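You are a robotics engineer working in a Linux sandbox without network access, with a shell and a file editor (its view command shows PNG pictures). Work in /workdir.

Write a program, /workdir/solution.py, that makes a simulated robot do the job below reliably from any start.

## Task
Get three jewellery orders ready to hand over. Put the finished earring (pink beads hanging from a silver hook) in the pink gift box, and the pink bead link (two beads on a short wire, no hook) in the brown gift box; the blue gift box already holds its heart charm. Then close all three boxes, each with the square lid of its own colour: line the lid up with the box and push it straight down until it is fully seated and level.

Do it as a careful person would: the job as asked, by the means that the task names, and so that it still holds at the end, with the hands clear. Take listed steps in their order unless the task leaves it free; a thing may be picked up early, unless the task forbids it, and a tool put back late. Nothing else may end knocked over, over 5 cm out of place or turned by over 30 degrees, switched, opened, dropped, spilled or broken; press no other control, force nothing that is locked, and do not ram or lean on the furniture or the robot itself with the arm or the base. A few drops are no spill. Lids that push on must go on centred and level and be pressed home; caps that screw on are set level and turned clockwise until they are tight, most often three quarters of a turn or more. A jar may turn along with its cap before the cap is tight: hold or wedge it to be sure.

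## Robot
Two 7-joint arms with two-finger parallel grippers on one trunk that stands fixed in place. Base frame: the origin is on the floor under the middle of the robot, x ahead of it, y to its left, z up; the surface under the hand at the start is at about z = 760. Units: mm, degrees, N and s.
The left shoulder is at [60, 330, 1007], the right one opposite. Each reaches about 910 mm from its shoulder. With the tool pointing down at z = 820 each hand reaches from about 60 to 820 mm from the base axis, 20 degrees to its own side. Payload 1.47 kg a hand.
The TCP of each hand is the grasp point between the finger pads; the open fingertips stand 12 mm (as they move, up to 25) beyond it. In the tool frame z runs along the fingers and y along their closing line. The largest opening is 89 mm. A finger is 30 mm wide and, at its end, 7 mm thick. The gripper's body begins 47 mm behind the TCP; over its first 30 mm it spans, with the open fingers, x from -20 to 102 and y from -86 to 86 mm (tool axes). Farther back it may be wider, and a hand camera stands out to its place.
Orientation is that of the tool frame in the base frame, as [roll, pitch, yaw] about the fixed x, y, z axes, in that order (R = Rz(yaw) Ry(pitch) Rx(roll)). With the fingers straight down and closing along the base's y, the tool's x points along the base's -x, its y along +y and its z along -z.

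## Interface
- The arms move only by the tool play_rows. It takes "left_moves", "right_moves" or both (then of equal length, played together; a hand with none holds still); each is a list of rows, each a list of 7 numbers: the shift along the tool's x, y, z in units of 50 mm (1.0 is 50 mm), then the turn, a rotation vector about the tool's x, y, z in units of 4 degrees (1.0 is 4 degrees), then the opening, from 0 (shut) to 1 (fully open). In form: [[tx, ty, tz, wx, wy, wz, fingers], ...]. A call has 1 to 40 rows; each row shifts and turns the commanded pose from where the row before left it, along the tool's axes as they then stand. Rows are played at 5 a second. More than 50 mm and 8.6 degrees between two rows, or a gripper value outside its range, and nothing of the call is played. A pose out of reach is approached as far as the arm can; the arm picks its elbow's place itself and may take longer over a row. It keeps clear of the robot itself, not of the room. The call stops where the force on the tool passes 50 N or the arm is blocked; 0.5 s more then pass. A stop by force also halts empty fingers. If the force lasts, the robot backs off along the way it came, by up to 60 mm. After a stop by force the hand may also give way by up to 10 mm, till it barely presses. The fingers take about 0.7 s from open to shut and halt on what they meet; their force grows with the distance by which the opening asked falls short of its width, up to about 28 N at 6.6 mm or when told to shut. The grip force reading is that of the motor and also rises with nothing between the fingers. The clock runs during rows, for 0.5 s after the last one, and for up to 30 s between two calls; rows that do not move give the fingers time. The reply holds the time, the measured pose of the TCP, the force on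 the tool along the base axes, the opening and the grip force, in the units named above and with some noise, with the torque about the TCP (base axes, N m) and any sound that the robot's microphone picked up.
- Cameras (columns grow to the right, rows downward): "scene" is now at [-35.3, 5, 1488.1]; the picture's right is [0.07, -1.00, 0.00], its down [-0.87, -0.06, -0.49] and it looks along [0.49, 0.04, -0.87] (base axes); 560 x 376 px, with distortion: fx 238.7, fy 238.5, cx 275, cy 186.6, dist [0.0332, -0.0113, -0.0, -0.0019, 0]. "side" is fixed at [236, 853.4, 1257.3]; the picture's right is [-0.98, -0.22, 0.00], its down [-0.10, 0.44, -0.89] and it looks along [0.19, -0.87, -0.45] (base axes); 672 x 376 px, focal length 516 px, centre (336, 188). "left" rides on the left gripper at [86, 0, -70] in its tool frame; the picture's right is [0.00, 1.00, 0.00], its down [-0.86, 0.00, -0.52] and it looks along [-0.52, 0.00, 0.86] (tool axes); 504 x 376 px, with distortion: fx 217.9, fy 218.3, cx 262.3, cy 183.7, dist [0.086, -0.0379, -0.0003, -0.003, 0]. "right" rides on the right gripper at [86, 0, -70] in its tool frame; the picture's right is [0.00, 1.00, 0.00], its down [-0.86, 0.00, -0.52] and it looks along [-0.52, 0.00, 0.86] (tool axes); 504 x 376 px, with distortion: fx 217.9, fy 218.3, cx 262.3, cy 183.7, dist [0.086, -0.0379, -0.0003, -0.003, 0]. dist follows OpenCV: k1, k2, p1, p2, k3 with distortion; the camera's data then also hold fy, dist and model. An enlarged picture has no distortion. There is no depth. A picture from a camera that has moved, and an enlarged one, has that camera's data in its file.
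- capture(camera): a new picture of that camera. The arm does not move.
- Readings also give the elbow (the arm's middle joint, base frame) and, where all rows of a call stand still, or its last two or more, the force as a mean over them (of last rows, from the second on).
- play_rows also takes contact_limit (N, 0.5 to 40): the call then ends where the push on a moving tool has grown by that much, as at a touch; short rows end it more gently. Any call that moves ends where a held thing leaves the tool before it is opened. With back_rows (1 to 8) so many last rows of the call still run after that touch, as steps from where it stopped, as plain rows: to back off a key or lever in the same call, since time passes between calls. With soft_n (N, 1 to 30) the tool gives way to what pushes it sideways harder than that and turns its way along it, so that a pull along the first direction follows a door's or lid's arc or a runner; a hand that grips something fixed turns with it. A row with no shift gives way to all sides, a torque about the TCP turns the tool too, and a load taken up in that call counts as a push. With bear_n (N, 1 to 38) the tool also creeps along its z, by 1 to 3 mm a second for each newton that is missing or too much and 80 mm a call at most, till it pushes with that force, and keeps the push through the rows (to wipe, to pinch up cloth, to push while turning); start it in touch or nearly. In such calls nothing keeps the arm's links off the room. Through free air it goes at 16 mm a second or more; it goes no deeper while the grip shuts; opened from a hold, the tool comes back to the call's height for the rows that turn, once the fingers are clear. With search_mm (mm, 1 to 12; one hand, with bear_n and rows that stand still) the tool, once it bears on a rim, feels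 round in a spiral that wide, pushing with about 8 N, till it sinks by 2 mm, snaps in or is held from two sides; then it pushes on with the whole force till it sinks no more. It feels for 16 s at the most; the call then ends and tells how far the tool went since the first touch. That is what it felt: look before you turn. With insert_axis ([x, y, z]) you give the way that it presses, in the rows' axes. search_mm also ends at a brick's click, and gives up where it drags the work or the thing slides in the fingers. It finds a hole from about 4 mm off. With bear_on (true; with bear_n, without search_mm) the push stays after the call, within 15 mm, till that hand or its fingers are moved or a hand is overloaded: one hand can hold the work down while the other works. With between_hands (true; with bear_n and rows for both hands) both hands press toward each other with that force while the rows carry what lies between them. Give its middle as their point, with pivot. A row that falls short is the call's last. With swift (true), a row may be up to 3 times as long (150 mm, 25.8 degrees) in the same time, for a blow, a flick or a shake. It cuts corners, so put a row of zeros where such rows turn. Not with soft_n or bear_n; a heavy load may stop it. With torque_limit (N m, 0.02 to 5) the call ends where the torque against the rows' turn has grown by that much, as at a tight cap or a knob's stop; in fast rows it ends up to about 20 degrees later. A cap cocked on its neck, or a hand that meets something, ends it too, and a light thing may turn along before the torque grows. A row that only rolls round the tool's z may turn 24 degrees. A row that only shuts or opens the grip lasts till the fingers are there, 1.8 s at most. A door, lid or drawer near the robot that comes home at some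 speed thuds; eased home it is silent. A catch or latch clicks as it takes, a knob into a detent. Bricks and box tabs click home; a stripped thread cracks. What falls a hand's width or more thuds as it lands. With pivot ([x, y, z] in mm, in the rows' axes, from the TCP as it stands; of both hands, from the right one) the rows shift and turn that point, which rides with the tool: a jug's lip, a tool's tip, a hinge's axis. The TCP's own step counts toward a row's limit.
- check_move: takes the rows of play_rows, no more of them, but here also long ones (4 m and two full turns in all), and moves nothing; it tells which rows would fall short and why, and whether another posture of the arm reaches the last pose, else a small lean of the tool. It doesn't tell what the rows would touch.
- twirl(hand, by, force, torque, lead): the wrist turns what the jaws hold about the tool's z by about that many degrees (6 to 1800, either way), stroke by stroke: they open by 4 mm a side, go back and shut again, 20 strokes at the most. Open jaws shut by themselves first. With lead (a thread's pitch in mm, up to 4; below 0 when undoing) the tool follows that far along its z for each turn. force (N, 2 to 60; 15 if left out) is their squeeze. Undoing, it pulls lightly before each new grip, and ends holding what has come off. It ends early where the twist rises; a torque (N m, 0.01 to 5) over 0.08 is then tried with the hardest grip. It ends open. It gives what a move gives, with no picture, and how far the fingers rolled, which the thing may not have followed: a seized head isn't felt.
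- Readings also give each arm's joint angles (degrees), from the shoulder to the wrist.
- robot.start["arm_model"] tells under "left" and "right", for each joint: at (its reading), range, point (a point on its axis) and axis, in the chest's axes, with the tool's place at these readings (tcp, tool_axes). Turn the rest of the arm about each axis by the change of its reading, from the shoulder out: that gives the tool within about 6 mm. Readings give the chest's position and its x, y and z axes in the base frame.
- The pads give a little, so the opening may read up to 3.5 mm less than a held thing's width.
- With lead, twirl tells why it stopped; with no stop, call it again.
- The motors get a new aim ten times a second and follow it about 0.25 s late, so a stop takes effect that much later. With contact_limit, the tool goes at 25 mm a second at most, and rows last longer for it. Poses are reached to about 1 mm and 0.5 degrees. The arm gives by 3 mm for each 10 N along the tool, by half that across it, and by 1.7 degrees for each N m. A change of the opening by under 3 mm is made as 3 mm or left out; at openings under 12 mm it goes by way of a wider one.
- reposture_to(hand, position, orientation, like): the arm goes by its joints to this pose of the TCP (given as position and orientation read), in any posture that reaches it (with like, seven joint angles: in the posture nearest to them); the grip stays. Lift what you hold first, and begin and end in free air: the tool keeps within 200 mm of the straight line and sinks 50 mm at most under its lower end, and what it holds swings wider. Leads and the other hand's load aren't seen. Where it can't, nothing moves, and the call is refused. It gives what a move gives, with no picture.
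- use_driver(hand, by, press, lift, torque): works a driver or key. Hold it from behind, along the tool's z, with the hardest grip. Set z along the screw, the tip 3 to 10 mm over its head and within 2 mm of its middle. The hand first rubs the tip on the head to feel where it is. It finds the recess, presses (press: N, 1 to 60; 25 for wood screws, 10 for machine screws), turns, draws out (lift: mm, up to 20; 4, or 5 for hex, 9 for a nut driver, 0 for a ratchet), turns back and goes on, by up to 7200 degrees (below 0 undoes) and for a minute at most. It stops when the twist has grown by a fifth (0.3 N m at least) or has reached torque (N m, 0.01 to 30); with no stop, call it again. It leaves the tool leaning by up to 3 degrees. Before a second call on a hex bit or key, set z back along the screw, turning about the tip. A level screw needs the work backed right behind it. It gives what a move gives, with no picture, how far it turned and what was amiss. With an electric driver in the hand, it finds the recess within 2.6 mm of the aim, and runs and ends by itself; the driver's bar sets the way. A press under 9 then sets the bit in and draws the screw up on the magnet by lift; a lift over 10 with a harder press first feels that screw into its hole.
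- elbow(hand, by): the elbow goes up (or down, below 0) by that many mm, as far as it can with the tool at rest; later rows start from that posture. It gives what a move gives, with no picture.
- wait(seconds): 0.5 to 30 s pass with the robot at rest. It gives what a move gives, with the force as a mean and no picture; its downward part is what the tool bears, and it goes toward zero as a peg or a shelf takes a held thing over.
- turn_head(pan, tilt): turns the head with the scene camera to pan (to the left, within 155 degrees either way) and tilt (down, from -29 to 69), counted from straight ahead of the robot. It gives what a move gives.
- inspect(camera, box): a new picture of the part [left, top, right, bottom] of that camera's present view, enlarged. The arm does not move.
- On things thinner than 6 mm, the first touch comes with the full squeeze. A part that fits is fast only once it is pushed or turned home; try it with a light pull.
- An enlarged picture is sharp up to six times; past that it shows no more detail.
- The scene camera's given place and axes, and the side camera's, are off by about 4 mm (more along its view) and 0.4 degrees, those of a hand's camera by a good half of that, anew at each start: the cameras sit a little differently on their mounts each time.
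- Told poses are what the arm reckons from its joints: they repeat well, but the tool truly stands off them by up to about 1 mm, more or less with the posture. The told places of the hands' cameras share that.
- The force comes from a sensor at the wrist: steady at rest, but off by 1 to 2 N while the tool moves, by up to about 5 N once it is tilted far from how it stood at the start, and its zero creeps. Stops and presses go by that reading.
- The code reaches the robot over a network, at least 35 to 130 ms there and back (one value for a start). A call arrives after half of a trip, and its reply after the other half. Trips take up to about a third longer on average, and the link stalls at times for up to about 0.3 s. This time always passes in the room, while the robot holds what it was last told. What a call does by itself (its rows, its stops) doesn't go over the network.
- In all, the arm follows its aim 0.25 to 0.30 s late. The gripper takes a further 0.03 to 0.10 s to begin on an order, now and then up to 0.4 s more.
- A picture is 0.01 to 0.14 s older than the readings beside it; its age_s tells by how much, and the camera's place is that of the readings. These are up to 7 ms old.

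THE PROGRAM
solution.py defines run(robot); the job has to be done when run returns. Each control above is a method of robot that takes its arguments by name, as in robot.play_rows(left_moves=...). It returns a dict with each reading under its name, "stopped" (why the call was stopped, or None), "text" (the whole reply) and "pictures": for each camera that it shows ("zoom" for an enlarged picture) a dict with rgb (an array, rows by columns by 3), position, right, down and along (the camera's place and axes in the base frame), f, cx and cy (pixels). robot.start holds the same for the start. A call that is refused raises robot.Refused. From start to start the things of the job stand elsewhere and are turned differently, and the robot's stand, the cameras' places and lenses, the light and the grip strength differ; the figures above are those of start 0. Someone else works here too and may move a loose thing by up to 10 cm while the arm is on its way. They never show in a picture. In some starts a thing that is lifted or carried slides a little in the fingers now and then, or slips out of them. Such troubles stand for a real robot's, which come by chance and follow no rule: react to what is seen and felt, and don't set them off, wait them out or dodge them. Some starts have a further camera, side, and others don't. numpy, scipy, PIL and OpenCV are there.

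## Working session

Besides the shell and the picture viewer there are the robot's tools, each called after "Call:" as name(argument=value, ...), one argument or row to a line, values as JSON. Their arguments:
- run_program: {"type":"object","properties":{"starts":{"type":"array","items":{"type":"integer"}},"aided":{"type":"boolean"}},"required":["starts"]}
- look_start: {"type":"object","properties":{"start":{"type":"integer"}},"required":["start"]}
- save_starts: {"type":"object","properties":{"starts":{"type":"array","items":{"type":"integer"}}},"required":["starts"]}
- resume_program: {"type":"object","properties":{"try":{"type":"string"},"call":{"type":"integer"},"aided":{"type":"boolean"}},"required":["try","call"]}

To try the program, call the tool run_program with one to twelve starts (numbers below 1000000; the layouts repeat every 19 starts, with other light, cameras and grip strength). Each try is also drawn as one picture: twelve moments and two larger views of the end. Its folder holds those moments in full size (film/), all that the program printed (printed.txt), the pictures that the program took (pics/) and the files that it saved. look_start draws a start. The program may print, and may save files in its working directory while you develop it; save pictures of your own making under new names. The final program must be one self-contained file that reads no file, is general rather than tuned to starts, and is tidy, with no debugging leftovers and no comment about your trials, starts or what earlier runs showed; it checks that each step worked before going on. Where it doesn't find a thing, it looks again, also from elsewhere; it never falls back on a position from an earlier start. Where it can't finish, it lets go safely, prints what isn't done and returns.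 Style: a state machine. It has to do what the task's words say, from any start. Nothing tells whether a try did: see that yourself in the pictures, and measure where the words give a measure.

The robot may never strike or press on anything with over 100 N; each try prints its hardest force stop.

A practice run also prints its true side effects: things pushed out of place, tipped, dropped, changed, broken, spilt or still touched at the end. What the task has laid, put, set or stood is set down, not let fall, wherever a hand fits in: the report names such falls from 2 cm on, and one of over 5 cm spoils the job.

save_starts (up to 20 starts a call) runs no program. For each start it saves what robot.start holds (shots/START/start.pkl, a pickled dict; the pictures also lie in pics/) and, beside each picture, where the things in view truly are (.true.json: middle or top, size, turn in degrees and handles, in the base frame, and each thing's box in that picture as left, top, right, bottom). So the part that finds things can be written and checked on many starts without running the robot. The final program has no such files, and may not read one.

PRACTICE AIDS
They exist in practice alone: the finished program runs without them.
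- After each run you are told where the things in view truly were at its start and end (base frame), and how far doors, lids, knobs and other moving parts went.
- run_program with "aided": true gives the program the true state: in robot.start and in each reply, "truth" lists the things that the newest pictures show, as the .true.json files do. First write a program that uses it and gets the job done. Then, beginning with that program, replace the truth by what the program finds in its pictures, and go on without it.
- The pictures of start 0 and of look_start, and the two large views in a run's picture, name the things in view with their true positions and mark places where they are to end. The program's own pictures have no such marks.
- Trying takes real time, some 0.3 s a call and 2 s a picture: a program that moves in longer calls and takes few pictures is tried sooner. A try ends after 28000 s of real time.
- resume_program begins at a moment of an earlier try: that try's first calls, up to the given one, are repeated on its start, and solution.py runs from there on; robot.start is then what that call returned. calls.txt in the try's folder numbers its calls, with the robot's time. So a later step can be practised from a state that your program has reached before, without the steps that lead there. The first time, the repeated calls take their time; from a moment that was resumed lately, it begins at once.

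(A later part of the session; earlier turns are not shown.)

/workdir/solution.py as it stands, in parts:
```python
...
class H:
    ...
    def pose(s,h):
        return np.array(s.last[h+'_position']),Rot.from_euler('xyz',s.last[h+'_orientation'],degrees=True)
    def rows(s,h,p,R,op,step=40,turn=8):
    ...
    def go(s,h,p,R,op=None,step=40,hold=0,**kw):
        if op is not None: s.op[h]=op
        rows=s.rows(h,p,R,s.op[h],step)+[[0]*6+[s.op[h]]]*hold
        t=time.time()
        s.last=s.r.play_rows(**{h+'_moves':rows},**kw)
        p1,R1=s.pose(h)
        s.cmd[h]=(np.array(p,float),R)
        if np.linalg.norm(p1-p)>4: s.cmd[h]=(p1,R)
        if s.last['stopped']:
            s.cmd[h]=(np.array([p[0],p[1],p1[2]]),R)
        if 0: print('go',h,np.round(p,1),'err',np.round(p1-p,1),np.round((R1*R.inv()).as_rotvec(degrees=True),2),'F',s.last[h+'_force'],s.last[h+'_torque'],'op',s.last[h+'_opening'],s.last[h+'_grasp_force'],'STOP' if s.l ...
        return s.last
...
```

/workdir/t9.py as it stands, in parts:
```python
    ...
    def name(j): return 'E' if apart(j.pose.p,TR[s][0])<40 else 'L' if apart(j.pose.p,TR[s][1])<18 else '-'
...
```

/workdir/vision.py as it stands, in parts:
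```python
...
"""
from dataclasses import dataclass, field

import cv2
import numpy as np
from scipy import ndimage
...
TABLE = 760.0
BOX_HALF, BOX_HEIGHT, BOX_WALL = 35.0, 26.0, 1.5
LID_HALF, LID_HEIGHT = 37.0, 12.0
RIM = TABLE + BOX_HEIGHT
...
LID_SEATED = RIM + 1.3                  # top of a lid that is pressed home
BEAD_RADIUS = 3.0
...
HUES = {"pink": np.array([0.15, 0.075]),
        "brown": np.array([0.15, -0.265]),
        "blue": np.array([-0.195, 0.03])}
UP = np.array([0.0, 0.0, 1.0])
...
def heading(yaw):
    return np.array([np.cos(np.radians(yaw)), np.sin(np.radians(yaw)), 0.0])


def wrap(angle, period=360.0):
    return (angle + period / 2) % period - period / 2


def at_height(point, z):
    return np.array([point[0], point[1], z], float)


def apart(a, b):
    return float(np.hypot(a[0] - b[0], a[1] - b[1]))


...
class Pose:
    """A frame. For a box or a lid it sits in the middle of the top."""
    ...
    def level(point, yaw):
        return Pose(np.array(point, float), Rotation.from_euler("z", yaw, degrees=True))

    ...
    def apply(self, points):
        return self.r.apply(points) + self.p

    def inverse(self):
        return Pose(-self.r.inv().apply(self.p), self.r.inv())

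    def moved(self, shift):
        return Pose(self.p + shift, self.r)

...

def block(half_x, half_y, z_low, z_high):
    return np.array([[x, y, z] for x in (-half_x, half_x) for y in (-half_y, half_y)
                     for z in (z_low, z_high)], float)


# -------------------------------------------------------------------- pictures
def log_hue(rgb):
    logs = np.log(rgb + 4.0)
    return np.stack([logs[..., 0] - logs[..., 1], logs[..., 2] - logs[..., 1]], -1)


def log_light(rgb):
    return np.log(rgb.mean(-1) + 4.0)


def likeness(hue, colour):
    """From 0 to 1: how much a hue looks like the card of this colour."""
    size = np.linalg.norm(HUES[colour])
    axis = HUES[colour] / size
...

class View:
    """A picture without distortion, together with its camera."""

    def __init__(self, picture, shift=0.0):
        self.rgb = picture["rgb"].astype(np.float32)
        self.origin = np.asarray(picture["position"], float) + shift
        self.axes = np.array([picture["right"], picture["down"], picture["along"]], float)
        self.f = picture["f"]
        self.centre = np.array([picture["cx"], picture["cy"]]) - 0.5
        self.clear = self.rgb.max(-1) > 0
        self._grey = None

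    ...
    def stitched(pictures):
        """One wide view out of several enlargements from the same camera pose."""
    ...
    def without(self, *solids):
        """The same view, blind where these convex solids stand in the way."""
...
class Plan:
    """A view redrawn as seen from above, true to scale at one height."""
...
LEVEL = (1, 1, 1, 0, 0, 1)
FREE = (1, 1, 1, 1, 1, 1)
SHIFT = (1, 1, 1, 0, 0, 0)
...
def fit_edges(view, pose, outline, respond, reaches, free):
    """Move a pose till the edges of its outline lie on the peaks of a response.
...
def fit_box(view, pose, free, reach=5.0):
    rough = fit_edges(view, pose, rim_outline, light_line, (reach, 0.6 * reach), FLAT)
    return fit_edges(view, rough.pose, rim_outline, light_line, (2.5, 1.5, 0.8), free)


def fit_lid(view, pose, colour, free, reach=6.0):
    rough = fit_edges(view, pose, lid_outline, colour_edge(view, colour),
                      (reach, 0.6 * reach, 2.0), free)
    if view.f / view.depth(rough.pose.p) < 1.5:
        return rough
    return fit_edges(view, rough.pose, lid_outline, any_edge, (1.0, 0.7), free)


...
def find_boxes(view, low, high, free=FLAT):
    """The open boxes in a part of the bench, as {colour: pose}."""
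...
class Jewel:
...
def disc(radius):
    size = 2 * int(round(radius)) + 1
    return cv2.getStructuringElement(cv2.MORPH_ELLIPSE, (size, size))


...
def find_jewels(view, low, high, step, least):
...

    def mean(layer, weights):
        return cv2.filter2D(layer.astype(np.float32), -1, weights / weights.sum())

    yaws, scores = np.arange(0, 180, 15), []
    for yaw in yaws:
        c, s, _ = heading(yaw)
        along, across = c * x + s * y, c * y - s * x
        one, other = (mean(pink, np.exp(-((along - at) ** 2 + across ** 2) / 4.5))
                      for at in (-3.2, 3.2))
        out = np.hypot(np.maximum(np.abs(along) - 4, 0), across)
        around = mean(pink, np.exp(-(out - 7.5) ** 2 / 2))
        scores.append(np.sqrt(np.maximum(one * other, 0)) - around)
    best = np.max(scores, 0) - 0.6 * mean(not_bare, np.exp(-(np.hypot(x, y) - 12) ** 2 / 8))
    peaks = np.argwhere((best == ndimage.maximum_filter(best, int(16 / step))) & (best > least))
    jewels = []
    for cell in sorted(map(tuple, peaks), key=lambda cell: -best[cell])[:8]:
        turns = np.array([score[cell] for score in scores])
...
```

```bash
cd /workdir && python3 - <<'E'
s=open('vision.py').read()
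s=s.replace('from dataclasses import dataclass, field\n','from dataclasses import dataclass\nfrom enum import Enum, auto\nfrom itertools import product\n')
s=s.replace('BOX_HALF, BOX_HEIGHT, BOX_WALL = 35.0, 26.0, 1.5','BOX_HALF, BOX_HEIGHT, BOX_WALL = 34.8, 26.0, 1.5')
s=s.replace('''    def __init__(self, picture, shift=0.0):
        self.rgb = picture["rgb"].astype(np.float32)
        self.origin = np.asarray(picture["position"], float) + shift
        self.axes = np.array([picture["right"], picture["down"], picture["along"]], float)
''','''    def __init__(self, picture, camera=None):
        camera = camera or told_camera(picture)
        self.rgb = picture["rgb"].astype(np.float32)
        self.origin, self.axes = camera.p, camera.r.as_matrix().T
''')
s=s.replace('''class View:
''','''def told_camera(picture):
    axes = np.column_stack([picture["right"], picture["down"], picture["along"]])
    return Pose(np.array(picture["position"], float), Rotation.from_matrix(axes))


class View:
''')
s=s.replace('''def block(half_x, half_y, z_low, z_high):
    return np.array([[x, y, z] for x in (-half_x, half_x) for y in (-half_y, half_y)
                     for z in (z_low, z_high)], float)
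''','''def block(half_x, half_y, z_low, z_high):
    return np.array(list(product((-half_x, half_x), (-half_y, half_y), (z_low, z_high))), float)


def patch(half_x, y_from, y_to):
    """Points that cover a rectangle, about one for each square millimetre."""
    return np.array(list(product(np.arange(0.5 - half_x, half_x),
                                 np.arange(y_from + 0.5, y_to), [0.0])))


def outside(square, half, points):
    """How far points lie outside a square; below zero within it."""
    return np.abs(square.inverse().apply(points)[..., :2]).max(-1) - half


BOX_SOLID = block(BOX_HALF + 1, BOX_HALF + 1, -BOX_HEIGHT, 0.5)
LID_SOLID = block(LID_HALF + 0.5, LID_HALF + 0.5, -LID_HEIGHT, 0.5)
''')
s=s.replace('''        one, other = (mean(pink, np.exp(-((along - at) ** 2 + across ** 2) / 4.5))
                      for at in (-3.2, 3.2))''','''        one, other = (mean(pink, np.exp(-((along - at) ** 2 + across ** 2) / 4.5))
                      for at in (-3.7, 3.7))''')
s+='''

class Clutter:
    """A map of what lies on the bench: 1 on solid things, a little on wires and edges."""

    def __init__(self, view, low, high, step):
        plan = self.plan = Plan(view, low, high, TABLE + 2, step)
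        light = cv2.GaussianBlur(plan.light, (0, 0), 1.0)
        coloured = np.abs(cv2.GaussianBlur(plan.hue, (0, 0), 1.5)).max(2) > 0.12
        dark = light < np.percentile(light[plan.seen], 70) - 0.8
        solid = cv2.morphologyEx((coloured | dark).astype(np.uint8), cv2.MORPH_OPEN, disc(3))
        lines = np.hypot(*np.gradient(light)) > 0.035
        self.layer = np.maximum(solid, 0.15 * lines) * plan.seen

    def at(self, points):
        cells = (points[..., :2] - self.plan.low) / self.plan.step
        return ndimage.map_coordinates(self.layer, np.moveaxis(cells, -1, 0), order=1)
'''
open('vision.py','w').write(s)
E
cat > control.py <<'E'


# -------------------------------------------------------------------- the arms
# A hand's pose is upright here: z up from the TCP, y along the closing line and
# x away from the hand camera. TOOL turns that into the robot's own tool frame.
TOOL = Pose(np.zeros(3), Rotation.from_euler("y", 180, degrees=True))
FULL_OPENING = 88.8
FINGER_HALF, FINGER_THICK, FINGER_THICK_ABOVE = 15.0, 7.2, 12.4
ARM_LENGTH, WRIST_OFFSET, HAND_LENGTH = 640.0, 76.0, 247.0
MOST_LEAN = 25.0
PARK_JOINTS = {"left": [12, -45, -31, 133, -22, 88, -146],
               "right": [40, -63, -41, 133, -36, 100, -124]}
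CRUISE, LOOK = TABLE + 170, TABLE + 75      # TCP heights for long moves and for close looks


class Setback(Exception):
    """A step did not work out."""


def finger_reach(opening):
    """How far the fingertips stand beyond the TCP; they swing on 55 mm links."""
    return np.sqrt(55.0 ** 2 - (opening / 2 - 9.0) ** 2) - 29.7


def finger_outline(pose, view):
    """The edges of the open fingertips that the hand camera sees against the bench."""
    x, z = -FINGER_HALF, -finger_reach(FULL_OPENING)
    edges = []
    for side in (1, -1):
        pad, back = side * (FULL_OPENING / 2 + 1.1), side * (FULL_OPENING / 2 + FINGER_THICK)
        edges += [((x, back - 4.8 * side, z), (x, back - 1.2 * side, z), (-1, 0, -1)),
                  ((x, back, z + 1), (x, back, z + 15), (0, side, 0)),
                  ((x + 4, pad, z), (-x - 4, pad, z), (0, -side, 0))]
    return np.array(edges, float)


class Arm:
    def __init__(self, robot, name):
        self.robot, self.name = robot, name
        self.side = 1 if name == "left" else -1
        self.shoulder = np.array([60.0, 330.0 * self.side, 1007.0])
        self.reading = robot.start
        self.asked = FULL_OPENING
        self.lens = robot.start["pictures"][name]
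        self.mount = self.pose.inverse() * told_camera(self.lens)
        self.calibrated = self.parked = False

    @property
    def pose(self):
        turn = Rotation.from_euler("xyz", self.reading[self.name + "_orientation"], degrees=True)
        return Pose(np.array(self.reading[self.name + "_position"], float), turn) * TOOL

    @property
    def opening(self):
        return self.reading[self.name + "_opening"]

    @property
    def tips(self):
        return self.pose.apply(-finger_reach(self.opening) * UP)

    # Reach
    def lean(self, point):
        """The least outward lean of the hand that brings the TCP to this point."""
        angles = np.radians(np.arange(0, 60, 0.25))
        out = (apart(point, self.shoulder) - HAND_LENGTH * np.sin(angles)
               - WRIST_OFFSET * np.cos(angles))
        up = (point[2] - self.shoulder[2] + HAND_LENGTH * np.cos(angles)
              - WRIST_OFFSET * np.sin(angles))
        return float(np.degrees(min(angles[np.hypot(out, up) <= ARM_LENGTH], default=np.pi / 2)))

    def reaches(self, point, lean=MOST_LEAN):
        return (self.lean(at_height(point, TABLE + 40)) <= lean
                and apart(point, self.shoulder) > 150)

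    def azimuth(self, point):
        return np.degrees(np.arctan2(point[1] - self.shoulder[1], point[0] - self.shoulder[0]))

    def stance(self, point, yaw, below=0.0):
        """The most upright pose that has the spot so far below the TCP at this point."""
        across = np.cross(heading(self.azimuth(point)), UP)
        lean = Rotation.from_rotvec(across * self.lean(point + below * UP), degrees=True)
        turn = lean * Rotation.from_euler("z", yaw, degrees=True)
        return Pose(point + turn.apply(below * UP), turn)

    def yaw_for(self, point, yaw, period):
        """Of the yaws a period apart, the first that the wrist can take at this point."""
        least = self.azimuth(point) + 20 * self.side
        return least + self.side * (self.side * (yaw - least) % period)

    # Motion
    def coordinates(self, pose):
        """Place, lean and yaw, with the yaw counted the way that the wrist can turn."""
        up = pose.r.apply(UP)
        lean = np.cross(UP, up) / np.sinc(np.arccos(min(up[2], 1.0)) / np.pi)
        yaw = Pose(pose.p, Rotation.from_rotvec(-lean) * pose.r).yaw
        middle = self.azimuth(pose.p) + 130 * self.side
        return np.array([*pose.p, *np.degrees(lean), middle + wrap(yaw - middle)])

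    def play(self, rows, **options):
        self.parked = False
        for first in range(0, len(rows), 40):
            batch = [[*map(float, row), self.asked / FULL_OPENING] for row in rows[first:][:40]]
            self.reading = self.robot.play_rows(**{self.name + "_moves": batch}, **options)
            if self.reading["stopped"]:
                break
        return self.reading["stopped"]

    def move(self, *waypoints, step=40.0, **options):
        """Straight lines from where the hand is; tells why it was stopped, if it was."""
        stations = [self.coordinates(pose) for pose in (self.pose, *waypoints)]
        path = stations[:1]
        for a, b in zip(stations, stations[1:]):
            count = max(np.linalg.norm((b - a)[:3]) / step, np.linalg.norm((b - a)[3:]) / 7.5)
            path += list(np.linspace(a, b, int(count) + 2)[1:])
        poses = [Pose(c[:3], Rotation.from_rotvec(c[3:6], degrees=True)
                      * Rotation.from_euler("z", c[6], degrees=True)) * TOOL for c in path]
        steps = [a.inverse() * b for a, b in zip(poses, poses[1:])]
        return self.play([[*s.p / 50, *s.r.as_rotvec(degrees=True) / 4] for s in steps], **options)

    def miss(self, target):
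        error = target.inverse() * self.pose
        return np.linalg.norm(error.p), np.degrees(error.r.magnitude())

    def go(self, *waypoints, step=40.0):
        """Move through free air, and make sure that the hand got there."""
        for path in (waypoints, waypoints[-1:]):
            stopped = self.move(*path, step=step)
            if stopped:
                raise Setback(f"the {self.name} arm was stopped: {stopped}")
            if max(self.miss(waypoints[-1])) < 3.0:
                return
        raise Setback(f"the {self.name} arm fell short of its aim")

    def above(self, pose, height):
        return self.stance(at_height(pose.p, height), self.coordinates(pose)[6])

    def travel(self, target, height, step=40.0):
        """Go to a pose, crossing the bench with the TCP no lower than this height."""
        path = [self.above(pose, height) for pose in (self.pose, target) if pose.p[2] < height - 3]
        self.go(*path, target, step=step)

    def hover(self, point, yaw, height=LOOK, beyond=0.0, step=40.0):
        """Stand over a point, or so far beyond it that the camera has a free view."""
        target = self.stance(at_height(point, height) + beyond * heading(yaw), yaw)
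        self.travel(target, CRUISE if self.parked else height, step)

    def touch(self, target, force=3.0, step=2.0):
        """Move gently toward a pose; tells whether something was met on the way."""
        return bool(self.move(target, step=step, contact_limit=force))

    def grip(self, opening, sink=0.0):
        self.asked = opening
        self.play([[0, 0, sink / 50, 0, 0, 0]] + [[0] * 6] * (4 if sink else 1))
        return self.opening

    def park(self):
        """Take the arm out of the head camera's view and the other arm's way."""
        if self.parked:
            return
        if self.pose.p[2] < CRUISE:
            self.move(self.above(self.pose, CRUISE))
        self.asked = FULL_OPENING
        place = Pose.level([300, 500 * self.side, 1060], 45 * self.side)
        if self.pose.p[2] < 1000:
            self.move(self.above(self.pose.moved(0.4 * (place.p - self.pose.p)), 1000))
        try:
            self.reading = self.robot.reposture_to(
                hand=self.name, position=place.p.tolist(), like=PARK_JOINTS[self.name],
                orientation=(place * TOOL).r.as_euler("xyz", degrees=True).tolist())
        except self.robot.Refused:
            self.move(place)
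        self.parked = True

    # Sight
    def picture_of(self, points):
        """An enlarged view from the hand camera, just wide enough for these points."""
        camera = self.pose * self.mount
        local = camera.inverse().apply(points)
        pixels = (self.lens["f"] * local[:, :2] / np.maximum(local[:, 2:], 20)
                  + [self.lens["cx"], self.lens["cy"]])
        whole = np.array(self.lens["rgb"].shape[1::-1])
        low, high = np.clip([pixels.min(0) - 6, pixels.max(0) + 6], 0, whole)
        size = whole * max(0.17, *((high - low) / whole))
        corner = np.clip((low + high - size) / 2, 0, whole - size)
        reply = self.robot.inspect(camera=self.name, box=[int(n) for n in (*corner, *corner + size)])
        return View(reply["pictures"]["zoom"], camera)

    def calibrate(self):
        """Put the camera where its view of the open fingertips says that it is."""
        hand = self.pose
        view = self.picture_of(hand.apply(block(FINGER_HALF, 58, -15, 5)))
        fit = fit_edges(view, hand, finger_outline, dark_edge, (7, 4, 2, 1, 0.7), SHIFT)
        if fit.share > 0.85:
            self.mount = self.mount.moved(hand.r.inv().apply(hand.p - fit.pose.p))
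            self.calibrated = True

    def look(self, points):
        """A view of these points that is blind where the fingers are in the way."""
        if not self.calibrated and self.opening > FULL_OPENING - 1:
            self.calibrate()
        z = -finger_reach(self.opening)
        fingers = [block(FINGER_HALF + 1, thick / 2 + 1, z + start - 1, z + 60)
                   + [0, side * (self.opening + thick) / 2, 0] for side in (1, -1)
                   for thick, start in ((FINGER_THICK, 0), (FINGER_THICK_ABOVE, 17), (50, 40))]
        return self.picture_of(points).without(*map(self.pose.apply, fingers))

    def look_around(self, point, radius):
        return self.look(at_height(point, TABLE) + block(radius, radius, 0, 10))


# --------------------------------------------------------------------- the job
BENCH = np.array([170.0, -620.0]), np.array([880.0, 660.0])
ORDERS = {"earring": "pink", "link": "brown"}
TRIES = 6                       # setbacks that one step may have before it is given up
LID_OPENING, LID_GRIP = 81.0, 68.5
PRESS = 20.0


class State(Enum):
    SURVEY = auto()
    SEARCH = auto()
    CHOOSE = auto()
    FIND_JEWEL = auto()
    PICK_JEWEL = auto()
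    PUT_JEWEL = auto()
    CHECK_JEWEL = auto()
    FIND_LID = auto()
    PICK_LID = auto()
    ALIGN_LID = auto()
    PUSH_LID = auto()
    PRESS_LID = auto()
    CHECK_LID = auto()
    RECOVER = auto()
    FINISH = auto()


@dataclass
class Load:
    """What a hand holds: its pose in the hand, its width, and where the hand took it."""
    in_hand: Pose
    width: float
    taken_at: Pose


class Job:
    def __init__(self, robot):
        self.robot = robot
        self.arms = [Arm(robot, "left"), Arm(robot, "right")]
        self.arm = self.arms[0]
        self.todo = [*ORDERS, *HUES]            # two pieces to pack, then three boxes to close
        self.given_up = []
        self.setbacks = dict.fromkeys(self.todo, 0)
        self.boxes, self.lids, self.leads = {}, {}, []      # the overview of the bench
        self.clutter = None
        self.box = self.lid = self.jewel = self.view = self.load = None     # seen from close by
        self.failed_grasps = []

    def run(self):
        state = State.SURVEY
        while state is not State.FINISH:
            try:
                state = getattr(self, state.name.lower())()
            except (Setback, self.robot.Refused) as trouble:
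                print(f"{self.step}: {trouble}")
                state = State.RECOVER
        self.finish()

    @property
    def step(self):
        return self.todo[0]

    @property
    def colour(self):
        return ORDERS.get(self.step, self.step)

    def take_arm(self, source, goal):
        """Work with the arm that best reaches both places, or at least the first."""
        self.arm = min(self.arms, key=lambda arm: (
            not arm.reaches(source), max(apart(arm.shoulder, p) for p in (source, goal))))
        for arm in self.arms:
            if arm is not self.arm:
                arm.park()

    # The overview
    def note(self, view, low, high, step):
        """Add what a view shows of the things that are still needed."""
        self.boxes.update(find_boxes(view, low, high))
        for colour in set(HUES) & set(self.todo):
            fit = find_lid(view, colour, low, high)
            if fit:
                self.lids[colour] = fit.pose
        if self.step in ORDERS:
            self.leads += [jewel for jewel in find_jewels(view, low, high, step, 0.25)
                           if any(arm.reaches(jewel.pose.p) for arm in self.arms)]

    def has_leads(self):
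        return self.colour in self.boxes and (
            self.leads if self.step in ORDERS else self.colour in self.lids)

    def survey(self):
        for arm in self.arms:
            arm.park()
        self.robot.turn_head(pan=0, tilt=55)
        tiles = [self.robot.inspect(camera="scene", box=[u, v, u + 140, v + 94])["pictures"]["zoom"]
                 for v in (110, 185) for u in (80, 200, 320)]
        view = View.stitched(tiles)
        self.lids, self.leads = {}, []
        self.note(view, *BENCH, 1.0)
        known = ([pose.apply(1.1 * BOX_SOLID) for pose in self.boxes.values()]
                 + [pose.apply(1.1 * LID_SOLID) for pose in self.lids.values()])
        self.clutter = Clutter(view.without(*known), *BENCH, 1.0)
        return State.CHOOSE

    def search(self):
        """Look over the bench with the hand cameras for what the head camera missed."""
        for y, x in product((-130, -400, 130, 400), (400, 650)):
            spot = np.array([x, y, TABLE])
            self.take_arm(spot, spot)
            self.arm.hover(spot, self.arm.yaw_for(spot, 0, 1), CRUISE + 30)
            self.note(self.arm.look_around(spot, 150), spot - 190, spot + 190, 1.0)
            if self.has_leads():
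                return State.CHOOSE
        raise Setback("a thing is nowhere to be seen")

    def choose(self):
        if not self.todo:
            return State.FINISH
        if not self.has_leads():
            return State.SEARCH
        return State.FIND_JEWEL if self.step in ORDERS else State.FIND_LID

    def step_done(self):
        self.todo.pop(0)
        self.failed_grasps = []
        return State.CHOOSE

    def roomy_yaw(self, square):
        """The hand's yaw, in line with a box or lid, that leaves the fingers most room."""
        others = [pose for pose in (*self.boxes.values(), *self.lids.values()) if pose is not square]
        finger = patch(FINGER_HALF + 2, LID_HALF + 2, LID_OPENING / 2 + FINGER_THICK_ABOVE + 2)

        def crowding(yaw):
            points = Pose.level(square.p, yaw).apply(np.vstack([finger, -finger]))
            overlap = sum(np.maximum(-outside(pose, LID_HALF, points), 0).sum() for pose in others)
            return max(0.0, overlap + self.clutter.at(points).sum() - 15)

        first = self.arm.yaw_for(square.p, square.yaw, 90)
        yaws = sorted((first, first + 90 * self.arm.side), key=crowding)
        return yaws[self.setbacks[self.step] % 3 == 2]

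    # Carrying
    def holding(self):
        return self.load is not None and self.arm.opening > self.load.width - 2.5

    def sight_box(self, yaw, height):
        """Stand just beyond the box and measure it; scan for it if it has been moved."""
        arm, expected = self.arm, self.boxes[self.colour]
        for beyond in (40, 110, -30, 180):
            arm.hover(expected.p, yaw, height, beyond, step=25)
            if not self.holding():
                raise Setback("it slipped out of the fingers")
            held = [(arm.pose * self.load.in_hand).apply(LID_SOLID)] if self.step in HUES else []
            for radius in (55, 170)[beyond != 40:]:
                self.view = arm.look(np.vstack([expected.p + block(radius, radius, 0, 0), *held]))
                found = find_boxes(self.view.without(*held), expected.p - radius - 30,
                                   expected.p + radius + 30, LEVEL).get(self.colour)
                if found and radius == 55 and apart(found.p, expected.p) < 22:
                    return found
                if found:
                    self.boxes[self.colour] = Pose.level(at_height(found.p, RIM), found.yaw)
                    return None
        del self.boxes[self.colour]
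        raise Setback(f"the {self.colour} box is not where it was")

    def approach_box(self, height):
        for _ in range(4):
            if not self.arm.reaches(self.boxes[self.colour].p, 0):
                raise Setback(f"the {self.colour} box is out of this hand's reach")
            yaw = self.roomy_yaw(self.boxes[self.colour])
            box = self.sight_box(yaw, height)
            if box:
                self.box = Pose.level(box.p, yaw + wrap(box.yaw - yaw, 90))
                return
        raise Setback(f"the {self.colour} box can't be measured")

    def let_go(self, opening):
        self.arm.grip(opening)
        self.load = None
        self.arm.go(self.arm.pose.moved(25 * UP), self.arm.above(self.arm.pose, LOOK + 10), step=15)
        self.arm.asked = FULL_OPENING

    # Jewellery
    def nearest_jewel(self, point, radius):
        self.view = self.arm.look_around(point, radius + 15)
        jewels = find_jewels(self.view, point - radius - 25, point + radius + 25, 0.5, 0.42)
        return next((jewel for jewel in jewels if apart(jewel.pose.p, point) < radius), None)

    def find_jewel(self):
        lead = max(self.leads, key=lambda jewel: jewel.score + 0.25 * (jewel.kind == self.step))
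        point = lead.pose.p
        self.take_arm(point, self.boxes[self.colour].p)
        self.arm.hover(point, self.arm.yaw_for(point, lead.pose.yaw, 180))
        self.leads = [other for other in self.leads if apart(other.pose.p, point) > 30]
        self.jewel = self.nearest_jewel(point, 35)
        if self.jewel is None:
            raise Setback("no pair of beads where one was seen")
        if self.jewel.kind != self.step:
            self.leads.append(self.jewel)
            raise Setback(f"those beads are the {self.jewel.kind}")
        return State.PICK_JEWEL

    def plan_grasp(self):
        """Where the fingertips come down round the beads, clear of all that lies near."""
        beads = self.jewel.pose
        yaw = self.arm.yaw_for(beads.p, beads.yaw, 180)
        clutter = Clutter(self.view.without(beads.apply(block(8, 4.5, -3, 3))),
                          beads.p - 45, beads.p + 45, 0.5)
        clutter.layer = cv2.GaussianBlur(clutter.layer, (0, 0), 2.0)
        options = []
        for opening, turn in product((18.0, 13.0), range(-30, 31, 10)):
            stance = self.arm.stance(beads.p, yaw + turn, finger_reach(opening))
            soles = stance.r.apply(patch(FINGER_HALF, -opening / 2 - 7, opening / 2 + 7))
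            play = opening / 2 - BEAD_RADIUS - 2.0 - 6 * abs(np.sin(np.radians(turn)))
            for along, across in product(range(-14, 15, 2), (-play, 0, play)[:3 * (play > 0)]):
                shift = stance.r.apply([along, across, 0])
                centre = beads.p + shift
                lifted = -(soles + shift)[:, 2].min()
                cost = (clutter.at(centre + soles).sum() + (along / 7) ** 4 + (turn / 12) ** 2
                        + 0.4 * across ** 2 + 0.8 * (18 - opening) + 3 * lifted ** 2
                        + sum(40 for failed in self.failed_grasps if apart(failed, centre) < 4))
                options.append((cost, centre, yaw + turn, opening))
        return min(options, key=lambda option: option[0])[1:]

    def pick_jewel(self):
        arm, point = self.arm, self.jewel.pose.p
        arm.hover(point, arm.yaw_for(point, self.jewel.pose.yaw, 180), LOOK - 10)
        self.jewel = self.nearest_jewel(point, 25)
        if self.jewel is None:
            raise Setback("the beads are gone")
        centre, yaw, opening = self.plan_grasp()
        self.failed_grasps.append(centre)
        down = arm.stance(at_height(centre, TABLE), yaw, finger_reach(opening))
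        arm.grip(opening)
        arm.go(down.moved(40 * UP))
        if arm.touch(down.moved(8 * UP), step=5) or not arm.touch(down.moved(-4 * UP), 2.5, 1.0):
            raise Setback("the fingers did not get down to the beads")
        slope_across = abs(down.r.apply([0, 1.0, 0])[2])
        width = arm.grip(0.0, sink=(opening / 2 - BEAD_RADIUS) * slope_across)
        if not 3.5 < width < 8.0:
            arm.grip(opening)
            raise Setback("the fingers did not close on the beads")
        self.load = Load(arm.pose.inverse() * self.jewel.pose, width, arm.pose)
        arm.go(arm.pose.moved(20 * UP), step=6)
        return State.PUT_JEWEL

    def put_jewel(self):
        arm = self.arm
        hanging = 32 if self.step == "earring" else 0
        self.approach_box(RIM + 14 + hanging + finger_reach(0))
        pivot = self.load.in_hand.apply([8.0 if hanging else 0.0, 0, 0])
        spot = self.box.apply([-np.clip(pivot[0], -10, 10), 0, 0])
        down = arm.stance(at_height(spot, TABLE), self.box.yaw, finger_reach(self.load.width))
        arm.go(at_level := Pose(at_height(down.p, arm.pose.p[2]), down.r), step=15)
        if arm.touch(down.moved(9 * UP), 4, 5) or not arm.touch(down.moved(-3 * UP), 2.5, 1.0):
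            raise Setback("the fingers did not get down to the floor of the box")
        arm.move(arm.pose.moved(UP))
        self.let_go(15.0)
        return State.CHECK_JEWEL

    def check_jewel(self):
        for turn in (0, 90):
            self.arm.hover(self.box.p, self.arm.yaw_for(self.box.p, self.box.yaw + turn, 180),
                           LOOK + 10, beyond=60)
            view = self.arm.look(self.box.apply(BOX_SOLID))
            jewels = find_jewels(view, self.box.p - 36, self.box.p + 36, 0.5, 0.35)
            if any(outside(self.box, BOX_HALF - 3, jewel.pose.p) < 0 for jewel in jewels):
                return self.step_done()
        raise Setback("it is not to be seen in its box")

    # Lids
    def find_lid(self):
        arm_goal, rough = self.boxes[self.colour].p, self.lids[self.colour]
        self.take_arm(rough.p, arm_goal)
        yaw = self.roomy_yaw(rough)
        self.arm.hover(rough.p, yaw)
        view = self.arm.look_around(rough.p, 60)
        fit = find_lid(view, self.colour, rough.p - 90, rough.p + 90, free=LEVEL)
        if fit is None or apart(fit.pose.p, rough.p) > 25:
            raise Setback("the lid is not where it was")
        self.lid = Pose.level(fit.pose.p, yaw + wrap(fit.pose.yaw - yaw, 90))
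        return State.PICK_LID

    def pick_lid(self):
        arm = self.arm
        down = self.lid.moved((finger_reach(2 * LID_HALF) + 3 - LID_HEIGHT) * UP)
        arm.grip(LID_OPENING)
        arm.go(down.moved(35 * UP))
        arm.touch(down.moved(14 * UP), step=5)
        arm.touch(down, step=3)
        if arm.pose.p[2] > down.p[2] + 3:
            raise Setback("the fingers did not get down beside the lid")
        width = arm.grip(LID_GRIP)
        if abs(width - 2 * LID_HALF + 1.5) > 2.0:
            arm.grip(LID_OPENING)
            raise Setback("the fingers did not close on the lid")
        self.load = Load(arm.pose.inverse() * self.lid, width, arm.pose)
        del self.lids[self.colour]
        arm.go(arm.pose.moved(15 * UP), step=6)
        return State.ALIGN_LID

    def align_lid(self):
        arm, load = self.arm, self.load
        self.approach_box(RIM + 14 + LID_HEIGHT - load.in_hand.p[2])
        fit = fit_lid(self.view, arm.pose * load.in_hand, self.colour, FREE)
        if fit.share < 0.7:
            raise Setback("the lid in the hand can't be measured")
        load.in_hand = arm.pose.inverse() * fit.pose
        view = self.view.without(fit.pose.apply(LID_SOLID))
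        self.box = fit_box(view, self.box, LEVEL, 1.5).pose
        arm.go(self.lid_over_box(14), step=15)
        for gap in (9, 6, 4, 2.5):
            arm.go(self.lid_over_box(gap))
        return State.PUSH_LID

    def lid_over_box(self, gap):
        """The hand's pose that holds the lid level and in line, its edge so far over the rim."""
        return self.box.moved((gap + LID_HEIGHT) * UP) * self.load.in_hand.inverse()

    def push_lid(self):
        arm = self.arm
        seated = self.lid_over_box(LID_SEATED - RIM - LID_HEIGHT)
        for k in range(14):
            arm.move(arm.pose.moved(-1.2 * UP))
            if arm.reading[arm.name + "_force"][2] > 22:
                break
        short = arm.pose.p[2] - seated.p[2]
        if short > 7:
            arm.go(self.lid_over_box(14), step=5)
            raise Setback("the lid sat on the rim")
        self.let_go(LID_OPENING - 2)
        return State.PRESS_LID

    def press_lid(self):
        arm = self.arm
        down = arm.stance(at_height(self.box.p, LID_SEATED), self.box.yaw, finger_reach(0))
        arm.grip(0.0)
        arm.go(down.moved(14 * UP))
        if not arm.touch(down.moved(-4 * UP), step=1.5):
            raise Setback("no lid is to be felt on the box")
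        arm.play([[0] * 6] * 8, bear_n=PRESS)
        arm.go(down.moved(15 * UP), step=8)
        arm.asked = FULL_OPENING
        return State.CHECK_LID

    def check_lid(self):
        arm = self.arm
        arm.hover(self.box.p, self.box.yaw, LOOK + 10, beyond=60)
        seated = self.box.moved((LID_SEATED - RIM) * UP)
        view = arm.look(seated.apply(1.2 * LID_SOLID))
        fit = fit_lid(view, seated, self.colour, FREE)
        if fit.share > 0.7 and fit.pose.tilt < 1.5 and fit.pose.p[2] < seated.p[2] + 1.2:
            return self.step_done()
        raise Setback("the lid is not seated")

    # Trouble
    def recover(self):
        arm = self.arm
        if self.holding():
            try:
                arm.travel(self.load.taken_at.moved(35 * UP), RIM + 40, step=25)
            except Setback:
                pass
            arm.touch(arm.pose.moved((TABLE - 3 - arm.tips[2]) * UP))
        if arm.opening < FULL_OPENING - 9:
            arm.grip(arm.opening + 8)
        self.load = None
        self.setbacks[self.step] += 1
        if self.setbacks[self.step] >= TRIES:
            self.given_up += [step for step in self.todo if step in (self.step, self.colour)]
            self.todo = [step for step in self.todo if step not in self.given_up]
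        return State.SURVEY if self.todo else State.FINISH

    def finish(self):
        for arm in self.arms:
            arm.park()
        for step in self.given_up:
            print(f"Not done: the {step} is not in its box." if step in ORDERS
                  else f"Not done: the {step} box is not closed.")
        if not self.given_up:
            print("Both pieces are packed and all three boxes are closed.")


def run(robot):
    Job(robot).run()
E
cat > debug.py <<'E'


# ---- development wrapper (not part of the final program)
import pickle, time, sys
_LOG = open("log.txt", "w")
_PICS = []
def dbg(*a):
    print(*a, file=_LOG, flush=True)
def _fmt(p):
    if p is None: return "None"
    e = p.r.as_euler("xyz", degrees=True)
    return "(%.2f %.2f %.2f | %.2f %.2f %.2f)" % (*p.p, *e)
class Logged:
    def __init__(s, robot):
        s.r = robot; s.start = robot.start; s.Refused = robot.Refused; s.truth = {}
    def __getattr__(s, name):
        f = getattr(s.r, name)
        def call(**kw):
            r = f(**kw)
            if name in ("play_rows", "reposture_to", "wait"):
                h = kw.get("hand") or ("left" if "left_moves" in kw else "right")
                rows = kw.get(h + "_moves", [])
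                o = {k: v for k, v in kw.items() if k not in (h + "_moves", "position", "orientation", "like", "hand")}
                e = r[h + "_orientation"]
                dbg("   %6.1f %s %s n=%d %s pos=%s rpy=%s F=%s T=%s op=%s/%s j7=%s %s" % (r["clock"], name[:4], h[0], len(rows), o or "", r[h + "_position"],
                    [round(wrap(e[0] - 180), 1), e[1], round(wrap(e[2] - 180), 1)], r[h + "_force"], r[h + "_torque"], r[h + "_opening"], r[h + "_grasp_force"], r[h + "_joint angles"][6], r["stopped"] or ""))
            return r
        return call
def _wrap_state(name):
    f = getattr(Job, name)
    def g(self):
        dbg("==", name, self.todo[:1])
        t = time.process_time()
        try:
            return f(self)
        except Setback as e:
            dbg("!! setback", e); raise
        finally:
            if name == "survey":
                dbg("   boxes", {c: _fmt(p) for c, p in self.boxes.items()}, "lids", {c: _fmt(p) for c, p in self.lids.items()})
                dbg("   leads", [(j.pose.p[:2].round().tolist(), round(j.score, 2), len(j.wire)) for j in self.leads])
            if name in ("find_jewel", "pick_jewel") and self.jewel: dbg("   jewel", _fmt(self.jewel.pose), round(self.jewel.score, 2), len(self.jewel.wire))
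            if name in ("align_lid", "put_jewel"): dbg("   box", _fmt(self.box), "in_hand", self.load and _fmt(self.load.in_hand))
            if name == "find_lid": dbg("   lid", _fmt(self.lid))
    setattr(Job, name, g)
for _s in State:
    _wrap_state(_s.name.lower())
def _wrap_fit(name):
    f = globals()[name]
    def g(view, *a, **k):
        r = f(view, *a, **k)
        if sys._getframe(1).f_code.co_name not in ("find_boxes", "find_lid", "<listcomp>"):
            dbg("   ", name, _fmt(r.pose), "share %.2f len %.0f" % (r.share, r.length))
        return r
    globals()[name] = g
_wrap_fit("fit_lid"); _wrap_fit("fit_box")
_pic = Arm.picture_of
def _picture_of(self, points):
    v = _pic(self, points)
    fr = sys._getframe(1); names = []
    while fr and len(names) < 6:
        names.append(fr.f_code.co_name); fr = fr.f_back
    _PICS.append(dict(rgb=v.rgb.astype(np.uint8), origin=v.origin, axes=v.axes, f=v.f, centre=v.centre, hand=self.pose.p, quat=self.pose.r.as_quat(), opening=self.opening, names=names, arm=self.name, clock=self.reading.get("clock")))
    dbg("    pic", len(_PICS) - 1, names[:3])
    return v
Arm.picture_of = _picture_of
_cal = Arm.calibrate
def _calibrate(self):
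    _cal(self); dbg("    mount", self.name, self.calibrated, self.mount.p.round(2))
Arm.calibrate = _calibrate
_plan = Job.plan_grasp
def _plan_grasp(self):
    r = _plan(self); dbg("    grasp", (self.jewel.pose.inverse().apply(r[0])).round(1), "turn", round(wrap(r[1] - self.jewel.pose.yaw, 180)), "opening", r[2]); return r
Job.plan_grasp = _plan_grasp
_fj = find_jewels
def find_jewels(view, low, high, step, least):
    r = _fj(view, low, high, step, min(least, 0.2))
    if step < 1: dbg("    jewels", [(j.pose.p[:2].round(1).tolist(), round(j.pose.yaw), round(j.score, 2), len(j.wire)) for j in r[:4]])
    return [j for j in r if j.score > least]
def run(robot):
    try:
        Job(Logged(robot)).run()
    finally:
        pickle.dump(_PICS, open("pics.pkl", "wb"))
E
cat > build.sh <<'E'
#!/bin/bash
# ./build.sh dev | final
cd /workdir
if [ "$1" = final ]; then cat vision.py control.py > solution.py; else cat vision.py control.py debug.py $2 > solution.py; fi
cat vision.py control.py > prog.py
python3 -m py_compile solution.py && wc -l solution.py
E
chmod +x build.sh && ./build.sh dev
```

```text
1194 solution.py
```

Call:
run_program(
  starts=[0],
)

```text
start 0: the program ran to its end; ended at 796 s after 621 calls; force stops 0; side effects: none; picture: runs/007_start0/film.png
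truly, at the start (base frame, mm): gift box middle [344.0, -22.0, 773.0], turned -69.0 degrees; gift box middle [488.0, -68.0, 773.0], turned 152.0 degrees; gift box lid middle [429.0, -323.0, 766.0], turned 111.0 degrees; gift box lid middle [345.0, -160.0, 766.0], turned 160.0 degrees; gift box lid middle [360.0, 162.0, 766.0], turned 70.0 degrees; gift box middle [480.0, 160.0, 773.0], turned -90.0 degrees; heart charm middle [489.0, 160.0, 762.0], turned -90.0 degrees; bead drop middle [529.0, -296.0, 763.0], turned to -60.6 degrees (shut -125.0, open 125.0); sorting dish middle [650.0, -150.0, 772.0], turned -90.0 degrees; round-nose pliers handle middle [582.0, -5.0, 766.0], turned to -0.0 degrees (shut 0.0, open 15.0); round-nose pliers middle [607.0, -2.0, 766.0], turned -90.0 degrees; steel bangle middle [700.0, -235.0, 762.0], turned -90.0 degrees; brass bangle middle [670.0, -320.0, 762.0], turned -90.0 degrees; sponge middle [630.0, -430.0, 776.0]; sorting dish middle [630.0, 430.0, 772.0], turned -90.0 degrees
truly, at the end (base frame, mm): bead link middle [560.0, 375.0, 763.0], turned -116.0 degrees; gift box middle [344.0, -22.0, 773.0], turned -69.0 degrees; gift box middle [488.0, -68.0, 773.0], turned 152.0 degrees; gift box lid middle [429.0, -323.0, 766.0], turned 111.0 degrees; gift box lid middle [345.0, -160.0, 766.0], turned 160.0 degrees; gift box lid middle [351.0, 226.0, 766.0], turned 68.0 degrees; gift box middle [480.0, 160.0, 773.0], turned -90.0 degrees; kitchen scale tare button middle [574.0, 665.0, 779.0], slid to -0.0 (shut 0.0, open 2.0); sponge middle [630.0, -430.0, 776.0]; sorting dish middle [630.0, 430.0, 772.0], turned -90.0 degrees; water jug middle [680.0, -575.0, 832.0], turned -70.0 degrees
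truly, parts that move: bead drop turns from -125 (shut) to 125 (open) degrees: -60.6 at the start, -70.4 to -10.2 on the way, -46.2 at the end; round-nose pliers handle turns from 0 (shut) to 15 (open) degrees: -0 at the start, -0 to -0 on the way, -0 at the end; kitchen scale tare button slides from 0 (shut) to 2 (open) mm: -0 at the start, -0 to -0 on the way, -0 at the end; cleaner time key slides from 0 (shut) to 2 (open) mm: -0 at the start, -0 to -0 on the way, -0 at the end; cleaner lid turns from 0 (shut) to 100 (open) degrees: -0 at the start, -0 to -0 on the way, -0 at the end; flat-nose pliers handle turns from 0 (shut) to 24 (open) degrees: -0 at the start, -0 to -0 on the way, -0 at the end
earring: the pink box can't be measured
earring: the pink box can't be measured
earring: the fingers did not get down to the floor of the box
earring: the pink box can't be measured
earring: the pink box can't be measured
earring: the fingers did not get down to the floor of the box
link: the brown box is not where it was
link: the brown box is not where it was
link: the brown box is not where it was
link: the brown box is not where it was
link: the brown box is not where it was
link: the brown box is not where it was
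blue: the fingers did not get down beside the lid
blue: the blue box is not where it was
blue: the blue box is not where it was
blue: the blue box is not where it was
blue: the blue box is not where it was
blue: the blue box is not where it was
Not done: the earring is not in its box.
Not done: the pink box is not closed.
Not done: the link is not in its box.
Not done: the brown box is not closed.
Not done: the blue box is not closed.
```

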